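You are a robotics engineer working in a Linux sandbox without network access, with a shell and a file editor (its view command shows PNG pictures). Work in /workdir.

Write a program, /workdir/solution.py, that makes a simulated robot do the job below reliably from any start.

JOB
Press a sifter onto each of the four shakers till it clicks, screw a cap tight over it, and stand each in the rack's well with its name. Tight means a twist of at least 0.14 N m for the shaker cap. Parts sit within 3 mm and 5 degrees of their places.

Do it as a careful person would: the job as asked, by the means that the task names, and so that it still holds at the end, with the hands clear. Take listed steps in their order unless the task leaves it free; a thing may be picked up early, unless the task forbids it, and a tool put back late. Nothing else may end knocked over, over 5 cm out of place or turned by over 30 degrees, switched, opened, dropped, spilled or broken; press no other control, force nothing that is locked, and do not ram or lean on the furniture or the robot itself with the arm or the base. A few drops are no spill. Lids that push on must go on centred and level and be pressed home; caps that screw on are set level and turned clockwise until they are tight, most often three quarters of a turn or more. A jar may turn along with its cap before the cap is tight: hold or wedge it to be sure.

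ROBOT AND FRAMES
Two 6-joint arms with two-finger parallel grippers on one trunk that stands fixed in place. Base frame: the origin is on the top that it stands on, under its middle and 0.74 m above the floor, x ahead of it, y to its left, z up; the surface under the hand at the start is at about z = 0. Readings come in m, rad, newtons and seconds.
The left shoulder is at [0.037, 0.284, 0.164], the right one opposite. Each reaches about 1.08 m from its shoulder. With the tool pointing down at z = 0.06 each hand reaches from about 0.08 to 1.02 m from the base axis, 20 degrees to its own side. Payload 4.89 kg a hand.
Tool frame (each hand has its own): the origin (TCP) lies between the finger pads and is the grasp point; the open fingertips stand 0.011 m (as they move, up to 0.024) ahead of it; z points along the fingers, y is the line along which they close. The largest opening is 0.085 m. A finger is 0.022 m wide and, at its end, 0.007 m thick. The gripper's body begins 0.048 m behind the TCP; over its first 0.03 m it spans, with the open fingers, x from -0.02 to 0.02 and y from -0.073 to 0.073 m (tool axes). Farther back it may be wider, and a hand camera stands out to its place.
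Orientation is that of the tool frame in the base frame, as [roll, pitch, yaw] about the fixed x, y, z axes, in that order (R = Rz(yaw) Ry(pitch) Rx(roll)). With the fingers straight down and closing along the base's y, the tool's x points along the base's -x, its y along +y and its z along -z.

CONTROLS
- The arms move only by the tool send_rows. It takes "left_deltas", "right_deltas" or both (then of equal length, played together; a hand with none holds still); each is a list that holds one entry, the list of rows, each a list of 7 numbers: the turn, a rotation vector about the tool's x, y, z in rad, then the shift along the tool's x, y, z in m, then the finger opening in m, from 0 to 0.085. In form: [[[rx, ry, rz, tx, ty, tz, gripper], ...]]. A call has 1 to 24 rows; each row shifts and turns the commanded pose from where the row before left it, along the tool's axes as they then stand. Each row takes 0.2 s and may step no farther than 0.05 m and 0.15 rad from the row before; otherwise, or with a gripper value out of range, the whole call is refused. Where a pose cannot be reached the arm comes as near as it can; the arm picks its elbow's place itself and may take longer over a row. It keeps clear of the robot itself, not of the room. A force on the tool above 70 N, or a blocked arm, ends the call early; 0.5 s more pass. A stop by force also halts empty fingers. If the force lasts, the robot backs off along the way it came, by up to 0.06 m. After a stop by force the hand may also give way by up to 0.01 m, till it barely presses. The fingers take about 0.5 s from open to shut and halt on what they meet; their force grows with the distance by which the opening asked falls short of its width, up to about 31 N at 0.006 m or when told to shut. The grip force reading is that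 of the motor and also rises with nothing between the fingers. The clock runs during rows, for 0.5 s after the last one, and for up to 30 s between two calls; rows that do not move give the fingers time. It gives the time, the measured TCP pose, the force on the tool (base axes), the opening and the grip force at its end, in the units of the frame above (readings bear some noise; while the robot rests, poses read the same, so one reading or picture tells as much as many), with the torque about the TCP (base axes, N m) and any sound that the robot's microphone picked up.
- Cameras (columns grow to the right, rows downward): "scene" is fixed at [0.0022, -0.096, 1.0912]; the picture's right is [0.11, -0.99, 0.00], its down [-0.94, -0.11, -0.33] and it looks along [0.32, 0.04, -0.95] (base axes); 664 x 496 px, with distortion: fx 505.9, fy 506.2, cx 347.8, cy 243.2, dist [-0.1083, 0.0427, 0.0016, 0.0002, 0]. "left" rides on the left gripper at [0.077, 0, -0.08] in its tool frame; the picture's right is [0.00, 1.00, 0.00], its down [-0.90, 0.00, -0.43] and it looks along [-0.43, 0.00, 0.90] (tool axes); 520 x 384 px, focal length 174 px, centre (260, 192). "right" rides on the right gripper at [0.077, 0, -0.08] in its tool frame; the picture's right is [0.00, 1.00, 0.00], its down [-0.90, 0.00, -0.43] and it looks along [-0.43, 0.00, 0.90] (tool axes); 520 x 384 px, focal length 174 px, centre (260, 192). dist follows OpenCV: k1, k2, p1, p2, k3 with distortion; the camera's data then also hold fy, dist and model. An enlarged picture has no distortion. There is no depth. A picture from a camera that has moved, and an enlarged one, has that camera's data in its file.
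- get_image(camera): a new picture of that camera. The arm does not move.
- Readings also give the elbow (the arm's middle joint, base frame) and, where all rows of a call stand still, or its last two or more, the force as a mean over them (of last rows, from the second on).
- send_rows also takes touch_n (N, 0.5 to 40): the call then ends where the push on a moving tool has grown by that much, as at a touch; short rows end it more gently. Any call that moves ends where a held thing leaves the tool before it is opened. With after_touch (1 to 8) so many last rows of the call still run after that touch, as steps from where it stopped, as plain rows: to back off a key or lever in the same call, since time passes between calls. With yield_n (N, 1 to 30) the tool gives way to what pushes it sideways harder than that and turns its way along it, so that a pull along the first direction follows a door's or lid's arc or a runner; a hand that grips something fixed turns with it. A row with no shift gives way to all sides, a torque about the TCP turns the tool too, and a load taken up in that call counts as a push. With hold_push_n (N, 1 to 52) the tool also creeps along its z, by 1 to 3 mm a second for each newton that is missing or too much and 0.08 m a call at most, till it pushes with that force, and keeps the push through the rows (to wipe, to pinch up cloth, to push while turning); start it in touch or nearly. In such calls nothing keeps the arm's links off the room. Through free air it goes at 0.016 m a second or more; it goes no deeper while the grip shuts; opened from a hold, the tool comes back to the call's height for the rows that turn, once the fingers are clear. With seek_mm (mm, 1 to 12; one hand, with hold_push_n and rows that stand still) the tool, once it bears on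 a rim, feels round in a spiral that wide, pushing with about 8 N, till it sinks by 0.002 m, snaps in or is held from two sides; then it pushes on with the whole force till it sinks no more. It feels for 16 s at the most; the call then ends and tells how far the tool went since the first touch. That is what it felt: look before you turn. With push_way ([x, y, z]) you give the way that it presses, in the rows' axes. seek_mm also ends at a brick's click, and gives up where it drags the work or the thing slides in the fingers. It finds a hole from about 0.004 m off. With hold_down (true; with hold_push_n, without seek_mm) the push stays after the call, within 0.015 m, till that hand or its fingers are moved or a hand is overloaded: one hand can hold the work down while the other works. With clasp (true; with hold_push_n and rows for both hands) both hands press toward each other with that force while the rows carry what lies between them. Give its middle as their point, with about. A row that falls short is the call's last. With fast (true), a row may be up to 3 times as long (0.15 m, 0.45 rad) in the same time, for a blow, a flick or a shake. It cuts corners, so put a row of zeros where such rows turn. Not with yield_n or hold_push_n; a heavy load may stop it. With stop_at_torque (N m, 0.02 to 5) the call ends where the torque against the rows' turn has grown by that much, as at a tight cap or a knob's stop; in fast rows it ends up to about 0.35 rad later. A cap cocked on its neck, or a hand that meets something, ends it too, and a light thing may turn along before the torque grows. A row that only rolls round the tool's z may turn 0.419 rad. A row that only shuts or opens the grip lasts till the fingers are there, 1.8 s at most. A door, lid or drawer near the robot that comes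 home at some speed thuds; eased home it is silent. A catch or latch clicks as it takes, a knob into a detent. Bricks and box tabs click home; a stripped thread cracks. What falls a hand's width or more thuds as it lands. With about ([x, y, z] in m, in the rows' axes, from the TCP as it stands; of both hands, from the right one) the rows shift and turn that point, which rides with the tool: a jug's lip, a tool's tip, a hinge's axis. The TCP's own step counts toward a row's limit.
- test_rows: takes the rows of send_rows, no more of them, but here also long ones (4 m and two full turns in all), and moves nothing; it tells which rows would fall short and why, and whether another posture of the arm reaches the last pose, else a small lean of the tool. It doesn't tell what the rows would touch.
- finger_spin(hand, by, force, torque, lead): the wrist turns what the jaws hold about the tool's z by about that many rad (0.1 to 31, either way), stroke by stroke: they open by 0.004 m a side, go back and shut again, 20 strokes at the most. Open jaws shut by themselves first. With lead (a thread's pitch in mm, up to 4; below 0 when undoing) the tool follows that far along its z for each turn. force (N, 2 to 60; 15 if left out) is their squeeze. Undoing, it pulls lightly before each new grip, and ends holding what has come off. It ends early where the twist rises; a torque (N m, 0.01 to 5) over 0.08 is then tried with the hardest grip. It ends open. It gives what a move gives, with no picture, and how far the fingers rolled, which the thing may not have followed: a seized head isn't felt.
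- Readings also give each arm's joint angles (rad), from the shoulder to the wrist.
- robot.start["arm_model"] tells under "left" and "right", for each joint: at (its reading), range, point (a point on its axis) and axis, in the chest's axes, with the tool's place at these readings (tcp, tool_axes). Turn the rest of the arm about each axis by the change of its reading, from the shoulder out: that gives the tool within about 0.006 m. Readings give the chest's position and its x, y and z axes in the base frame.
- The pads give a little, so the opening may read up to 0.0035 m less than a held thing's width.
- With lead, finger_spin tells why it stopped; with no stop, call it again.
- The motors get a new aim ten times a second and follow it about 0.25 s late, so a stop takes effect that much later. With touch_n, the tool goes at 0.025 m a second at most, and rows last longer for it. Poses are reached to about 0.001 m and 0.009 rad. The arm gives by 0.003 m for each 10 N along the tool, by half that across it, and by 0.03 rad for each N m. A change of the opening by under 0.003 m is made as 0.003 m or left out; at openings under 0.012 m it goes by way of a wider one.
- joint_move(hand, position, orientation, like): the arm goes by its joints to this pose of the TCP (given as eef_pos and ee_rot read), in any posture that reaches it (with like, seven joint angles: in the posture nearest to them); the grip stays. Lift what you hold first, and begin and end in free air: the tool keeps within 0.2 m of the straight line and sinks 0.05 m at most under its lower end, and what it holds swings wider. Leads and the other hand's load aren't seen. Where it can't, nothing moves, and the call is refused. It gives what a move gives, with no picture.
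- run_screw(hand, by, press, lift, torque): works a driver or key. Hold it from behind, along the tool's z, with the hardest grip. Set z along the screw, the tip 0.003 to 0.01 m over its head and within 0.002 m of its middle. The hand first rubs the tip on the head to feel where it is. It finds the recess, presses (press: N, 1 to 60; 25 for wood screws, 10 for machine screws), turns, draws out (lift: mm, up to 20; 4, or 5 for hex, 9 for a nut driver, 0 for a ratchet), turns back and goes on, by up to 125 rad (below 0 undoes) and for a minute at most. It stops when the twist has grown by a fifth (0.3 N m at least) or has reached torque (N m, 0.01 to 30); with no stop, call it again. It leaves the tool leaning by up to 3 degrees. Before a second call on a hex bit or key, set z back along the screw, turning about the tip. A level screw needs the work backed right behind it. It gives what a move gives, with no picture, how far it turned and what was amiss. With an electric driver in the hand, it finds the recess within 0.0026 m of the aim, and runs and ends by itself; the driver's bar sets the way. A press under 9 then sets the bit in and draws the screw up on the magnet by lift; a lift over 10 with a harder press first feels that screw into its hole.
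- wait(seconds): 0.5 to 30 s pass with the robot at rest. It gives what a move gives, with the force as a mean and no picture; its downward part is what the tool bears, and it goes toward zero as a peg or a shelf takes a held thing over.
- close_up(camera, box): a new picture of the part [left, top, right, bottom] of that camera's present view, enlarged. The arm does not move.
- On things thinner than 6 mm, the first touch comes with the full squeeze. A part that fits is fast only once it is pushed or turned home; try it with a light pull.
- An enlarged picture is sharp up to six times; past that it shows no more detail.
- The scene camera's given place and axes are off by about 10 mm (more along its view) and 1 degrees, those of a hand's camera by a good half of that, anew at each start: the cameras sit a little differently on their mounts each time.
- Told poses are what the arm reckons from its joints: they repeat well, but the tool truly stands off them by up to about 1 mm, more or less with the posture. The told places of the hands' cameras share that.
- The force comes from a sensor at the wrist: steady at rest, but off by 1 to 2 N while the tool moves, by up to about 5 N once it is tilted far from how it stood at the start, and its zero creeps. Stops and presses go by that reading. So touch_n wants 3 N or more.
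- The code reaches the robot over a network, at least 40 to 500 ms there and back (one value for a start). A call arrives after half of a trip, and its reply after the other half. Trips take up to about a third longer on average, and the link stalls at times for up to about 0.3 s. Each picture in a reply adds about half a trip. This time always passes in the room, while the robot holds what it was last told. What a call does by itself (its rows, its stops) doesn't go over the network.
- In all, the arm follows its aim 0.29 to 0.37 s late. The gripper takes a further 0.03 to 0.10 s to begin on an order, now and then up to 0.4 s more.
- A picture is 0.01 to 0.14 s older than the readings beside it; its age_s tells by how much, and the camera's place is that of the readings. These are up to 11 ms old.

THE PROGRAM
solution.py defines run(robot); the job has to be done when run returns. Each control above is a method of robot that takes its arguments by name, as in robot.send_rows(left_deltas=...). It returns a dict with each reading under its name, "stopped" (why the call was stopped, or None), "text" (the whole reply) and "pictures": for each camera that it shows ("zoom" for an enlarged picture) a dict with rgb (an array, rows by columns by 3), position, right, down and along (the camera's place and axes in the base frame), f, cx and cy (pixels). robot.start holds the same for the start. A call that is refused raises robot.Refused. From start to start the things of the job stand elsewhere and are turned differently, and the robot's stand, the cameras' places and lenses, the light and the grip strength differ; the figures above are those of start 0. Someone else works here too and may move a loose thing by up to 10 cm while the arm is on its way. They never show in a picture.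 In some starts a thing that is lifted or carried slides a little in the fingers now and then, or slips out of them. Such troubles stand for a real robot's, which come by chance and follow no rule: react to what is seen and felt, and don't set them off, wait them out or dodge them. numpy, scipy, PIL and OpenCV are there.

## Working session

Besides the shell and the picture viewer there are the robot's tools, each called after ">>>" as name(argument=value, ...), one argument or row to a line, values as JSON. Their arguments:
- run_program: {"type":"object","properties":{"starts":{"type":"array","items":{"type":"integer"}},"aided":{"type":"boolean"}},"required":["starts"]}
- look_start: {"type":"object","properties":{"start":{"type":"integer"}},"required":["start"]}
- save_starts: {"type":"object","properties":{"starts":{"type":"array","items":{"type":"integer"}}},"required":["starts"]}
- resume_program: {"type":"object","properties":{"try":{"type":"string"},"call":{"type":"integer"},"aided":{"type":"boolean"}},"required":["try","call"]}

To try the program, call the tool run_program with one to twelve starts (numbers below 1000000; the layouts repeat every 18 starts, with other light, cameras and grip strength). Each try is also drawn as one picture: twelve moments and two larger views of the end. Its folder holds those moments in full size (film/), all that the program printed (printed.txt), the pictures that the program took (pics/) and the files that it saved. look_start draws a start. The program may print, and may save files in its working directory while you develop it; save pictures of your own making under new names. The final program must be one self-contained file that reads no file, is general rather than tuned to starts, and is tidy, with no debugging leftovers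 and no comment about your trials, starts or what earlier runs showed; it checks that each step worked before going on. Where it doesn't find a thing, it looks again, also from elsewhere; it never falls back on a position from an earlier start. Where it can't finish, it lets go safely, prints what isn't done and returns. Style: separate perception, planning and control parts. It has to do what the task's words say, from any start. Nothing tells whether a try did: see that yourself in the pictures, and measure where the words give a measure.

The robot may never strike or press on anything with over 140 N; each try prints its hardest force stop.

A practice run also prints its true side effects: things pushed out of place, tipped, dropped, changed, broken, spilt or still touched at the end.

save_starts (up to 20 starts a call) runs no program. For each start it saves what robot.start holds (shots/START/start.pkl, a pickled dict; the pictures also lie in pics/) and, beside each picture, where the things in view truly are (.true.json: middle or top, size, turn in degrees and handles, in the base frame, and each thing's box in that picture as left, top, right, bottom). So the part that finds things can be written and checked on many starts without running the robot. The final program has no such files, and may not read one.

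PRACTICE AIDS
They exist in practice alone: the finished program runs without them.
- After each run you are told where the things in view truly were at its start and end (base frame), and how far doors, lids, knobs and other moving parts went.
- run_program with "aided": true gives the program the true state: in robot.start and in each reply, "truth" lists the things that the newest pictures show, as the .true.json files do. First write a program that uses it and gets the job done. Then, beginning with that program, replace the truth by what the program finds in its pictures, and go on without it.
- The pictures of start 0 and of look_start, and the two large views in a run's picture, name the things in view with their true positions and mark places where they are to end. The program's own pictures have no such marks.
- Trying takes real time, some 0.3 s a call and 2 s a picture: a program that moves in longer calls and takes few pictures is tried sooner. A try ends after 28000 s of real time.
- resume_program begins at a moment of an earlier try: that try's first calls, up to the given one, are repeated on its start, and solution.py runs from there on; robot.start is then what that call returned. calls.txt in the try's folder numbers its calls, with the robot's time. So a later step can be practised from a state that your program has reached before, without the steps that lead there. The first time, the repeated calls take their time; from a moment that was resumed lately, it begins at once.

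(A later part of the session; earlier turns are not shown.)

```bash
cd /workdir && ls && wc -l dev/p*.py && cat dev/build.sh
```

```text
__pycache__
dev
pics
runs
shots
solution.py
start0
view
    22 dev/p0_head.py
   348 dev/p1_model.py
   151 dev/p2a_view.py
   165 dev/p2b_edges.py
   325 dev/p2c_find.py
   203 dev/p3_plan.py
   252 dev/p3b_choose.py
   252 dev/p4_control.py
   170 dev/p4b_eyes.py
   363 dev/p5_job.py
  2251 total
#!/bin/bash
# usage: build.sh [extra files appended after the parts]
cd /workdir
cat dev/p0_head.py dev/p1_model.py dev/p2a_view.py dev/p2b_edges.py dev/p2c_find.py dev/p3_plan.py dev/p3b_choose.py dev/p4_control.py $(ls dev/p4b_eyes.py dev/p5*.py 2>/dev/null) "$@" > solution.py
python3 -m py_compile solution.py && wc -l solution.py
```

```bash
cd /workdir && cat dev/p0_head.py dev/p1_model.py
```

```text
"""Assemble the shaker set: sifter on, cap screwed tight, shaker into its well.

Parts of the program:
  model       sizes of the things, arm kinematics and body shapes
  perception  finding and measuring things with the hand cameras
  planning    collision checks, grasps, free spots and paths
  control     moves, grips and touches of the two arms
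  job         the steps of the job, each with its check
"""
import contextlib
import functools
import itertools
import math
from dataclasses import dataclass, field, replace

import cv2
import numpy as np
from scipy import ndimage
from scipy.optimize import least_squares
from scipy.sparse.csgraph import dijkstra
from scipy.spatial.transform import Rotation


# ============================================================================
# Model
# ============================================================================

SIDES = ("left", "right")
UP = np.array([0.0, 0.0, 1.0])
FULL_OPEN = 0.085
RELEASE = 0.014
BOARD = 0.010
CORNER = 0.012
RADIUS = {"shaker": 0.022, "sifter": 0.019, "cap": 0.0225}
HEIGHT = {"shaker": 0.080, "sifter": 0.010, "cap": 0.023}
RISE = {"sifter": 0.002, "cap": 0.0035}
RACK = np.array([0.092, 0.264, 0.028])
WELLS = np.array([(0.010, y, RACK[2]) for y in (0.096, 0.032, -0.032, -0.096)])
WELL_FLOOR = 0.008
LEAFLET_LEAN = 0.47
CAMERA = np.array([0.077, 0.0, -0.08])


def unit(v):
    v = np.asarray(v, float)
    return v / np.linalg.norm(v, axis=-1, keepdims=True)


def turn(vector):
    return Rotation.from_rotvec(vector).as_matrix()


def turn_vector(matrix):
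    return Rotation.from_matrix(matrix).as_rotvec()


def heading(angle):
    return np.array([math.cos(angle), math.sin(angle), 0.0])


def angle_between(a, b):
    return math.acos(np.clip(unit(a) @ unit(b), -1, 1))


def across(axis):
    """Two unit vectors at right angles to the axis; the first is level."""
    first = np.cross(UP, axis)
    first = unit(first) if np.linalg.norm(first) > 1e-6 else np.array([0.0, 1.0, 0.0])
    return first, np.cross(axis, first)


def frame(rotation=np.eye(3), position=(0, 0, 0)):
    pose = np.eye(4)
    pose[:3, :3], pose[:3, 3] = rotation, position
    return pose


def tool_axes(along, closing):
    return np.column_stack([np.cross(closing, along), closing, along])


def aligning(a, b):
    """The least turn that takes direction a to direction b."""
    return Rotation.align_vectors([b], [a])[0].as_matrix()


def pointing_down(yaw):
    return turn(UP * yaw) @ np.diag([-1.0, 1.0, -1.0])


def shifted(pose, shift):
    return frame(pose[:3, :3], pose[:3, 3] + shift)


def apply(pose, points):
    return np.asarray(points) @ pose[:3, :3].T + pose[:3, 3]


def carried(poses, points):
    """Each of the points as each of the poses carries it."""
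    return np.einsum("nij,pj->npi", poses[:, :3, :3], points[:, :3]) + poses[:, None, :3, 3]


def between(start, end, step=0.01, step_turn=0.05):
    """Poses along the straight way from start to end, the start left out."""
    spin = turn_vector(start[:3, :3].T @ end[:3, :3])
    shift = end[:3, 3] - start[:3, 3]
    count = max(1, math.ceil(np.linalg.norm(shift) / step), math.ceil(np.linalg.norm(spin) / step_turn))
    share = np.arange(1, count + 1)[:, None] / count
    poses = np.tile(np.eye(4), (count, 1, 1))
    poses[:, :3, :3] = start[:3, :3] @ turn(share * spin)
    poses[:, :3, 3] = start[:3, 3] + share * shift
    return poses


def fingertip(gap):
    """How far the fingertips stand ahead of the TCP at an opening."""
    return float(np.interp(gap, [0, 0.02, 0.04, 0.06, 0.075, 0.085],
                           [0.0245, 0.0242, 0.0223, 0.0186, 0.0145, 0.011]))


@dataclass(eq=False)
class Part:
    """A shaker, sifter or cap: a cylinder whose axis points from foot to top.

    fitted: what a shaker has got on it. flipped: a sifter or cap has its open side at the top.
    """

    kind: str
    centre: np.ndarray
    axis: np.ndarray
    name: str = ""
    fitted: tuple = ()
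    flipped: bool = False

    @property
    def radius(self):
        return RADIUS["cap" if "cap" in self.fitted else self.kind]

    @property
    def height(self):
        return HEIGHT[self.kind]

    @property
    def foot(self):
        return self.centre - self.axis * self.height / 2

    @property
    def top(self):
        return self.foot + self.axis * (self.height + sum(RISE[kind] for kind in self.fitted))

    @property
    def tilt(self):
        return math.acos(min(1.0, abs(self.axis[2])))

    @property
    def lying(self):
        return self.tilt > 1

    @property
    def label(self):
        return f"{self.name} {self.kind}".strip()

    @property
    def pose(self):
        return frame(np.column_stack([*across(self.axis), self.axis]), self.foot)

    def placed(self, pose):
        """The same part with its foot and axis as in the pose."""
        return replace(self, centre=apply(pose, UP * self.height / 2), axis=pose[:3, 2])

    def standing(self, foot):
        return self.placed(frame(position=foot))

    def reversed(self):
        """The same sifter or cap with its other face taken for the top."""
        return replace(self, axis=-self.axis, flipped=not self.flipped)

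    def moved(self, pose):
        return replace(self, centre=apply(pose, self.centre), axis=pose[:3, :3] @ self.axis)

    def spheres(self):
        """Spheres that roughly fill the part: rings at its two ends and a core."""
        ball = min(0.007, self.height / 2)
        first, second = across(self.axis)
        ring = np.array([math.cos(a) * first + math.sin(a) * second for a in np.arange(8) * math.pi / 4])
        levels = np.linspace(self.foot + ball * self.axis, self.top - ball * self.axis,
                             4 if self.kind == "shaker" else 2)
        centres = (levels[:, None] + (self.radius - ball) * ring).reshape(-1, 3)
        return np.column_stack([centres, np.full(len(centres), ball)])


@dataclass(eq=False)
class Box:
    """A block that stands on the xy plane of its pose."""

    pose: np.ndarray
    size: np.ndarray

    def overhang(self, points):
        local = (points - self.pose[:3, 3]) @ self.pose[:3, :3]
        return np.abs(local - UP * self.size[2] / 2) - self.size / 2

    def distance(self, points):
        over = self.overhang(points)
        return np.linalg.norm(np.maximum(over, 0), axis=-1) + np.minimum(over.max(-1), 0)

    def outside(self, points):
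        """How far points lie outside the block's ground plan with its round corners; negative inside."""
        over = self.overhang(points)[..., :2] + CORNER
        return np.linalg.norm(np.maximum(over, 0), axis=-1) + np.minimum(over.max(-1), 0) - CORNER

    def corners(self, margin=0.0):
        signs = np.array(list(itertools.product((-1, 1), repeat=3)))
        return apply(self.pose, signs * (self.size / 2 + margin) + UP * self.size[2] / 2)


def leaflet_box(foot, width=0.42):
    """The leaning leaflet and the room behind it, from the pose of the middle of its lower edge."""
    return Box(foot @ frame(turn([0, LEAFLET_LEAN, 0])) @ frame(position=(0.06, 0, 0)), np.array([0.12, width, 0.298]))


@dataclass
class World:
    """What is known of the table. Walls may stand at its far and left edges."""

    parts: list = field(default_factory=list)
    boards: list = field(default_factory=list)
    leaflet: list = field(default_factory=lambda: [leaflet_box(frame(position=(x, 0, 0)), 0.76) for x in (0.45, 0.53)])
    rack: Box = None
    wells: tuple = ()
    near: float = -0.05
    far: float = 0.67
    left: float = 0.55
    right: float = -0.55

    def on_table(self, points, margin=0.0):
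        x, y = points[..., 0], points[..., 1]
        return (x > self.near + margin) & (x < self.far - margin) & (y > self.right + margin) & (y < self.left - margin)

    def off_boards(self, points):
        return np.min([board.outside(points) for board in self.boards] + [np.ones(points.shape[:-1])], 0)

    def ground(self, points):
        return BOARD * (self.off_boards(points) < 0)

    def shaker(self, name):
        return next((part for part in self.parts if part.name == name), None)

    def replace(self, old, new):
        self.parts = [part for part in self.parts if part is not old] + ([new] if new else [])

    def of_kind(self, kind):
        return [part for part in self.parts if part.kind == kind]

    def well(self, name):
        """The middle of the floor of the well with a name."""
        return apply(self.rack.pose, WELLS[self.wells.index(name)] * [1, 1, 0] + UP * WELL_FLOOR)

    def in_well(self, shaker):
        return "cap" in shaker.fitted and np.linalg.norm(shaker.foot - self.well(shaker.name)) < 0.008


POLE = np.array([[[0, 0, 0.0], [0, 0, 0.035]], [[-0.09, 0, 0.092], [0.062, 0, 0.092]],
                 [[0, 0, 0.1], [-0.19, 0, 1.05]]])
POLE_RADII = np.array([0.052, 0.028, 0.02])


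def hand_spheres(gap):
    """Spheres (x, y, z, radius) that cover the hand, in the tool frame."""
    tip, half = fingertip(gap), gap / 2
    knuckle = (0.052 + 0.14 * gap, -0.062 - 0.22 * gap)
    spheres = [(0, 0, -0.072, 0.026), (0, 0, -0.115, 0.040), (0, 0, -0.15, 0.040),
               (0.081, 0, -0.098, 0.021), (0.053, 0, -0.113, 0.012), (-0.040, 0, -0.100, 0.026)]
    for side in (-1, 1):
        spheres.append((0, side * 0.022, -0.082, 0.025))
        for x in (-0.0075, 0, 0.0075):
            spheres.append((x, side * (half + 0.0035), tip - 0.0035, 0.0036))
        for x in (-0.005, 0.005):
            spheres += [(x, side * (half + 0.007), tip - back, 0.007) for back in (0.013, 0.025, 0.037)]
        wrist = np.array([half + 0.021, tip - 0.051])
        for share, x in itertools.product((0, 0.5, 1), (-0.006, 0.006)):
            y, z = wrist + share * (np.array(knuckle) - wrist)
            spheres.append((x, side * y, z, 0.013))
    return np.array(spheres)


class Kinematics:
    """One six-joint arm with its elbow up. The left arm mirrors the right one."""

    LINK_RADII = np.array([0.076, 0.062, 0.060, 0.052, 0.058, 0.040, 0.041, 0.041, 0.041])

    def __init__(self, side, model, chest):
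        real = [0, 1, 3, 4, 5, 6]
        points = np.array(model["point"])[real] + chest
        lift_axis = np.array(model["axis"][1])
        self.mirror = np.array([1.0, -1.0 if side == "left" else 1.0, 1.0])
        self.base = points[0]
        self.limits = np.array(model["range"])[real]
        sideways = np.abs((points - self.base) @ lift_axis)
        self.shoulder_offset, self.elbow_offset, self.wrist_offset = sideways[[1, 2, 4]]
        flat = points - np.outer((points - self.base) @ lift_axis, lift_axis)
        self.upper, self.fore = np.linalg.norm(np.diff(flat[1:4], axis=0), axis=1)
        self.wrist = abs((points[5] - points[4]) @ model["axis"][5])
        self.hand = abs((model["tcp"] + chest - points[4]) @ model["axis"][6])

    @staticmethod
    def _plane(swing):
        zero = np.zeros_like(swing)
        return (np.stack([np.cos(swing), np.sin(swing), zero], -1),
                np.stack([-np.sin(swing), np.cos(swing), zero], -1))

    @staticmethod
    def _wrist_axes(ahead, aside, pitch, bend):
        pitch, bend = pitch[:, None], bend[:, None]
        outward = np.cos(pitch) * ahead - np.sin(pitch) * UP
        under = -np.sin(pitch) * ahead - np.cos(pitch) * UP
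        return (-outward, np.sin(bend) * aside - np.cos(bend) * under,
                np.sin(bend) * under + np.cos(bend) * aside)

    def forward(self, joints):
        """Tool poses and the end points of the link capsules for rows of joint angles."""
        q = np.atleast_2d(joints)
        ahead, aside = self._plane(q[:, 0])
        x, y, z = self._wrist_axes(ahead, aside, q[:, 1] + q[:, 2] - q[:, 3], q[:, 4])
        lift, bent, roll = q[:, 1:2], q[:, 1:2] + q[:, 2:3], q[:, 5:6]
        upper = np.sin(lift) * ahead + np.cos(lift) * UP
        elbow = self.upper * upper
        wrist = elbow + self.fore * (np.sin(bent) * ahead + np.cos(bent) * UP)
        shoulder, inner = self.shoulder_offset * aside, self.elbow_offset * aside
        bend = wrist + self.wrist_offset * aside
        centre = bend - self.wrist * x
        floor = np.zeros_like(ahead) - self.base[2] * UP
        links = [(floor, floor + 0.02 * UP), (floor + 0.06 * UP, 0.02 * UP + 0 * floor),
                 (0.04 * aside, shoulder + 0.02 * aside), (shoulder, shoulder + elbow),
                 (elbow + inner + 0.02 * aside, elbow + shoulder + 0.01 * aside),
                 (elbow + inner, wrist + inner), (wrist - 0.015 * aside, bend),
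                 (bend + 0.02 * x, centre), (centre - 0.02 * z, centre + 0.07 * z)]
        poses = np.tile(np.eye(4), (len(q), 1, 1))
        axes = np.stack([np.cos(roll) * x + np.sin(roll) * y, np.cos(roll) * y - np.sin(roll) * x, z], -1)
        poses[:, :3, :3] = axes * np.outer(self.mirror, self.mirror)
        poses[:, :3, 3] = (centre + self.hand * z) * self.mirror + self.base
        return poses, np.array(links).transpose(2, 0, 1, 3) * self.mirror + self.base

    def inverse(self, poses):
        """Joint angles for tool poses; NaN where out of reach or near a singular posture."""
        poses = np.reshape(poses, (-1, 4, 4))
        axes = poses[:, :3, :3] * np.outer(self.mirror, self.mirror)
        tool_x, tool_z = axes[:, :, 0], axes[:, :, 2]
        centre = (poses[:, :3, 3] - self.base) * self.mirror - self.hand * tool_z
        radius = np.hypot(centre[:, 0], centre[:, 1])
        with np.errstate(invalid="ignore", divide="ignore"):
            swing = np.arctan2(centre[:, 1], centre[:, 0]) - np.arcsin(self.wrist_offset / radius)
            ahead, aside = self._plane(swing)
            bend = np.arccos(np.sum(tool_z * aside, 1))
            pitch = np.arctan2(-np.sum(tool_z * ahead, 1), -tool_z[:, 2])
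            x, y, _ = self._wrist_axes(ahead, aside, pitch, bend)
            roll = np.arctan2(np.sum(tool_x * y, 1), np.sum(tool_x * x, 1))
            out = np.sum(centre * ahead, 1) - self.wrist * np.cos(pitch)
            rise = centre[:, 2] + self.wrist * np.sin(pitch)
            elbow = np.arccos((out ** 2 + rise ** 2 - self.upper ** 2 - self.fore ** 2)
                              / (2 * self.upper * self.fore))
            lift = np.arctan2(out, rise) - np.arctan2(self.fore * np.sin(elbow),
                                                     self.upper + self.fore * np.cos(elbow))
            q = np.stack([swing, lift, elbow, lift + elbow - pitch, bend, roll], 1)
            good = (np.all((q > self.limits[:, 0] + 0.04) & (q < self.limits[:, 1] - 0.04), 1)
                    & (elbow > 0.35) & (np.sin(bend) > 0.3) & (radius > self.wrist_offset + 0.04))
        q[~good] = np.nan
        return q
```

```bash
cd /workdir && cat dev/p5_job.py
```

```text
# ============================================================================
# Job
# ============================================================================

ROUNDS = 6
LEVEL = 0.07
HOVER = 0.155
# Height of a sifter's or cap's lower edge above the shaker's foot when it has found the neck.
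SEAT = {"sifter": 0.0742, "cap": 0.0679}
PITCH = 0.0032
CAP_GRIP = 0.003
TIGHT = 0.14
TIGHT_AIM = 0.20
SEAT_STIFFNESS = 0.5


class Handling:
    """Picks parts up and puts them down."""

    def __init__(self, mover, eyes, chooser):
        self.mover, self.eyes, self.chooser, self.world = mover, eyes, chooser, eyes.world

    def best_grasp(self, parts):
        stances = [arm.stance for arm in self.mover.arms.values()]
        plans = [(self.chooser.grasp(part, stances), part) for part in parts]
        return min((pair for pair in plans if pair[0]), key=lambda pair: pair[0].cost, default=(None, None))

    def pick(self, parts):
        """Take the handiest of some parts and lift it clear; gives the arm that holds it."""
        plan, part = self.best_grasp(parts)
        if not plan:
            self.make_room(parts)
            plan, part = self.best_grasp(parts)
        if not plan:
            raise Trouble(f"no hand can get at the {parts[0].label}")
        arm = self.mover.arms[plan.side]
        with self.chooser.trying(plan.pose):
            for _ in range(3):
                self.mover.go(arm, plan.entry)
                known, part = part, self.eyes.check_part(arm, part)
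                plan = self.chooser.grasp(part, [arm.stance])
                if not plan:
                    raise Trouble(f"the {arm.side} hand can't get at the {part.label}")
                if np.linalg.norm(part.centre - known.centre) < 0.005 and arm.miss(plan.entry)[0] < 0.03:
                    break
            self.mover.enter(arm, plan.entry)
            arm.grip(plan.gap)
            arm.line(plan.pose, 0.01, touch_n=GUARD)
            arm.settle(plan.pose)
            arm.seize(part)
        self.world.replace(part, None)
        self.lift(arm)
        return arm

    def lift(self, arm):
        clear = self.chooser.planner.way_out(arm.stance, arm.pose, self.mover.other(arm).stance, [self.world.rack])
        arm.retreat = arm.retreat + UP * arm.held.height if clear is None else clear[:3, 3]
        arm.back_out()

    def make_room(self, parts):
        """Move away the nearest thing that may be in the way of one of the parts."""
        def apart(other):
            return min(np.linalg.norm(other.centre - part.centre) for part in parts if part is not other)

        loose = [other for other in self.world.parts if other not in parts and not self.world.in_well(other)]
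        for other in sorted(loose, key=apart):
            if apart(other) < 0.2 and self.best_grasp([other])[0]:
                self.put_down(self.pick([other]))
                return

    def put_down(self, arm):
        """Set the held part on a free spot; gives it as it then stands or lies."""
        plan = self.chooser.put_down(arm.stance)
        if not plan:
            raise Trouble(f"there is no place for the {arm.held.label}")
        goal = arm.held.moved(plan.pose)
        with self.chooser.trying(plan.pose):
            self.mover.enter(arm, plan.entry)
            self.eyes.check_held(arm)
            pose = posing(plan.pose, arm.held, goal)
            arm.line(frame(pose[:3, :3], arm.pose[:3, 3]))
            arm.line(shifted(pose, UP * 0.012), 0.01, touch_n=GUARD)
            if not arm.touch(0.024):
                raise Trouble(f"the {arm.held.label} did not meet the table")
        self.world.replace(None, goal)
        arm.release()
        arm.back_out()
        return goal

    def feel_in(self, arm, mouth, seat, outside):
        """Lower the held part through a mouth till it meets the height of its seat; True if it did.

        Where it lands on the rim instead, the torque tells on which side, and it is set off a little:
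        toward that side if it goes outside the rim, away from it if it goes inside.
        """
        for _ in range(6):
            arm.bring(mouth + UP * 0.003)
            free = arm.wrench
            if not arm.touch(mouth[2] - seat + 0.007):
                return False
            if abs(arm.load.foot[2] - seat) < 0.003:
                return True
            side, known = arm.borne_side(free), arm.held
            arm.send([arm.shift(UP * 0.003)] * 2 + [arm.shift(UP * (mouth[2] + 0.006 - arm.load.foot[2]))])
            self.eyes.check_held(arm)
            if np.linalg.norm(arm.held.centre - known.centre) < 0.002:
                arm.held, mouth = known, mouth + (0.0008 if outside else -0.0008) * side
        return False

    def meet(self, arm, meeting, part):
        """Hold a part out in the air and grip it with the other hand too, as the part that is given; gives that arm."""
        if not meeting:
            raise Trouble("the two hands find no place to meet")
        other, (pose, grip) = self.mover.other(arm), meeting
        goal = arm.held.moved(pose)
        self.mover.go(arm, pose)
        self.eyes.check_held(arm)
        arm.settle(posing(pose, arm.held, goal))
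        other.grip(2 * part.radius + RELEASE)
        self.mover.travel(other, shifted(grip, -0.08 * grip[:3, 2]))
        other.retreat = other.pose[:3, 3]
        other.line(grip, 0.01, touch_n=GUARD)
        other.settle(grip)
        other.seize(part.moved(pose))
        return other

    def turn_over(self, giver):
        """Pass a sifter or cap to the other hand, which takes it from its far side; gives that arm."""
        meeting = self.chooser.handover(giver.stance, self.mover.other(giver).stance)
        taker = self.meet(giver, meeting, giver.held.reversed())
        giver.release()
        taker.back_out()
        return taker

    def fetch(self, parts):
        """Take one of the parts so that it hangs upright, straight under the hand."""
        for _ in range(5):
            arm = self.pick(parts)
            self.eyes.check_held(arm)
            if arm.held.flipped and angle_between(arm.held.axis, -UP) < LEVEL:
                arm = self.turn_over(arm)
                self.eyes.check_held(arm)
            if angle_between(arm.held.axis, -UP) < LEVEL:
                return arm
            parts = [self.put_down(arm)]
        raise Trouble(f"the {parts[0].label} can't be taken level")


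class Job:
    """The steps of the job, each with its check."""

    def __init__(self, robot):
        self.link, self.world = Link(robot), World()
        chest = np.array(robot.start["chest position"])
        planner = Planner({side: Kinematics(side, robot.start["arm_model"][side], chest) for side in SIDES}, self.world)
        self.mover, self.chooser = Mover(self.link, planner), Chooser(planner)
        self.eyes = Eyes(self.link, self.mover)
        self.survey = Survey(self.eyes, self.mover, self.chooser)
        self.handling = Handling(self.mover, self.eyes, self.chooser)
        self.shakers = {name: Part("shaker", np.zeros(3), UP, name) for name in COLOURS}
        self.tight = set()

    def run(self):
        for arm in self.mover.arms.values():
            arm.retreat = np.maximum(arm.pose[:3, 3], [-np.inf, -np.inf, parking(arm.side)[2, 3]])
        for _ in range(ROUNDS):
            try:
                if self.round():
                    print("Done: all four shakers have their sifters, are capped tight and stand in their wells.")
                    return
            except Trouble as trouble:
                print(f"Looking again: {trouble}.")
        self.give_up()

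    def round(self):
        """Look over the table and do what is left; True if nothing was."""
        self.clear_hands()
        self.survey.run(list(self.shakers.values()))
        if not self.world.rack:
            raise Trouble("the rack is not in sight")
        for arm in self.mover.arms.values():
            if arm.held:
                self.handling.put_down(arm)
        if not self.unfinished():
            return True
        while waiting := [part for part in self.world.of_kind("shaker") if part.name in self.unfinished()]:
            self.assemble(min(waiting, key=self.urgency))
        return False

    def unfinished(self):
        racked = {part.name for part in self.world.of_kind("shaker") if self.world.in_well(part)}
        return [name for name in self.shakers if name not in racked & self.tight]

    def urgency(self, shaker):
        """First what is begun, then what stands in a shoulder's way, then what is easy to take."""
        plan, _ = self.handling.best_grasp([shaker])
        return (not shaker.fitted, not plan, not self.chooser.planner.hinders(shaker), plan.cost if plan else 0)

    def clear_hands(self):
        """After a broken-off step: let go of what only steadies, and get both hands above the things."""
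        arms = sorted(self.mover.arms.values(), key=lambda arm: arm.pose[2, 2], reverse=True)
        if all(arm.held for arm in arms):
            arms[0].release()
        for arm in arms:
            if not arm.held:
                arm.grip(max(arm.opening, 0.06))
            arm.back_out()
        self.mover.park_both()

    def give_up(self):
        try:
            self.clear_hands()
            for arm in self.mover.arms.values():
                if arm.held:
                    self.handling.put_down(arm)
                self.mover.park(arm)
        except Trouble as trouble:
            print(f"Could not tidy up: {trouble}.")
        for name in self.unfinished():
            steps = [f"its {kind} is not on" for kind in RISE if kind not in self.shakers[name].fitted]
            steps += ["its cap is not tight"] * (name not in self.tight)
            print(f"Not done: the {name} shaker: {', '.join(steps) or 'it was not seen in its well'}.")

    def assemble(self, shaker):
        name = shaker.name
        if "cap" in shaker.fitted:
            arm = self.handling.fetch([shaker])
        else:
            self.stand_for_work(shaker)
            if "sifter" not in shaker.fitted:
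                self.press_sifter(name)
            arm = self.start_cap(name)
        if name not in self.tight:
            self.tighten(arm)
        self.stand_in_well(arm)

    def stand_for_work(self, shaker):
        for _ in range(4):
            if shaker.axis[2] > math.cos(LEVEL) and self.chooser.can_work_at(shaker.foot, ignore=[shaker]):
                return
            shaker = self.handling.put_down(self.handling.pick([shaker]))
        raise Trouble(f"the {shaker.label} can't be stood up for work")

    def fit_with(self, name, kind):
        """Note that a shaker has got a sifter or a cap; gives the shaker."""
        bare = self.world.shaker(name)
        self.shakers[name] = replace(bare, fitted=(*bare.fitted, kind))
        self.world.replace(bare, self.shakers[name])
        return self.shakers[name]

    def set_on(self, kind, name):
        """Fetch a sifter or cap and lower it level onto a shaker's neck; gives the arm that holds it there."""
        if not self.world.of_kind(kind):
            raise Trouble(f"no {kind} is in sight")
        arm = self.handling.fetch(self.world.of_kind(kind))
        for _ in range(3):
            known = self.world.shaker(name)
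            hover = self.chooser.hover(arm.stance, known.foot + UP * HOVER, 1.0 if kind == "cap" else 0.0)
            if hover is None:
                raise Trouble(f"the {arm.side} hand can't get over the {known.label}")
            self.mover.enter(arm, hover)
            shaker = self.eyes.check_part(arm, known)
            self.eyes.check_held(arm)
            if shaker.tilt > LEVEL or angle_between(arm.held.axis, -UP) > 2 * LEVEL:
                raise Trouble(f"the {kind} can't be set level on the {shaker.label}")
            if (np.linalg.norm(shaker.centre - known.centre) < 0.008
                    and self.handling.feel_in(arm, shaker.top, shaker.foot[2] + SEAT[kind], outside=True)):
                return arm
        raise Trouble(f"the {kind} does not find the neck of the {name} shaker")

    def press(self, arm, depth):
        """Press down in small steps till a click is heard; True if it was."""
        def clicked():
            return any("snap" in sound or "click" in sound for sound in self.link.sounds)

        self.link.sounds.clear()
        step = arm.shift(-0.0015 * UP)
        for _ in range(round(depth / 0.0015)):
            arm.send([step, arm.row()])
            if clicked():
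                arm.send([step])
                break
        arm.ease_off()
        return clicked()

    def press_sifter(self, name):
        arm = self.set_on("sifter", name)
        clicked = self.press(arm, 0.012)
        sifter = arm.release()
        if not clicked:
            arm.line(frame(arm.pose[:3, :3], self.world.shaker(name).top + UP * (fingertip(0) + 0.012)))
            arm.grip(0.0)
            clicked = arm.touch(0.014) and self.press(arm, 0.012)
        if not clicked:
            raise Trouble(f"the {sifter.label} did not click onto the {name} shaker")
        self.fit_with(name, "sifter")
        arm.back_out()

    def regrip(self, arm):
        """Let go of the cap, wind the wrist back and take the cap again, centred."""
        part = arm.release()
        level = aligning(arm.pose[:3, 2], -UP) @ arm.pose[:3, :3]
        arm.settle(frame(level, part.top + UP * CAP_GRIP))
        arm.roll(-WIND - arm.wound)
        arm.seize(part)

    def start_cap(self, name):
        """Run a cap down its thread, pressing the shaker on the table, and lift the shaker by it."""
        arm = self.set_on("cap", name)
        bare, start = self.world.shaker(name), arm.load.foot[2]
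        arm.screw(WIND - arm.wound, hold_push_n=8)
        capped = self.fit_with(name, "cap")
        self.regrip(arm)
        arm.screw(WIND - arm.wound, hold_push_n=8)
        cap, sunk = arm.held, start - arm.load.foot[2]
        arm.held = replace(capped, centre=cap.top - cap.axis * np.linalg.norm(capped.top - capped.centre), axis=cap.axis)
        self.world.replace(capped, None)
        self.handling.lift(arm)
        if self.eyes.sees(arm, bare):
            arm.held, self.shakers[name] = cap, bare
            raise Trouble(f"the cap did not take on the {bare.label}")
        if sunk < 0.003:
            print(f"The cap of the {bare.label} went down by only {sunk * 1000:.1f} mm on the table.")
        return arm

    def tighten(self, worker):
        """Turn the cap, with the shaker held fast, till the wrist reads more than the twist asked for."""
        name, zero, twists = worker.held.name, worker.wrench[1, 2], [0.0]
        meeting = self.chooser.meeting(worker.stance, self.mover.other(worker).stance)
        holder = self.handling.meet(worker, meeting, worker.held)
        while twists[-1] < TIGHT_AIM and min(twists[-5:]) < TIGHT + 0.02:
            if len(twists) > 60:
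                raise Trouble(f"the cap of the {name} shaker does not get tight")
            if WIND - worker.wound < 0.4:
                self.regrip(worker)
            worker.screw(np.clip((TIGHT_AIM + 0.01 - twists[-1]) / SEAT_STIFFNESS, 0.05, 0.36), PITCH)
            twists.append(worker.wrench[1, 2] - zero)
        worker.screw(0.08)
        self.tight.add(name)
        print(f"The {name} shaker's cap is tight at {twists[-1]:.2f} N m.")
        holder.release()
        self.mover.park(holder)

    def stand_in_well(self, arm):
        name, world = arm.held.name, self.world
        for _ in range(3):
            plan = self.chooser.delivery(arm.stance, standing_poses(arm.held, world.well(name)), [world.rack])
            if not plan:
                raise Trouble(f"the {arm.side} hand can't get at the {name} well")
            self.mover.enter(arm, plan.entry)
            self.eyes.check_rack(arm)
            self.eyes.check_held(arm)
            if self.handling.feel_in(arm, world.well(name) + UP * (RACK[2] - WELL_FLOOR), WELL_FLOOR, outside=False):
                world.replace(None, arm.release().standing(world.well(name)))
                arm.back_out()
                return
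        raise Trouble(f"the {name} shaker does not go into its well")


def run(robot):
    Job(robot).run()
```

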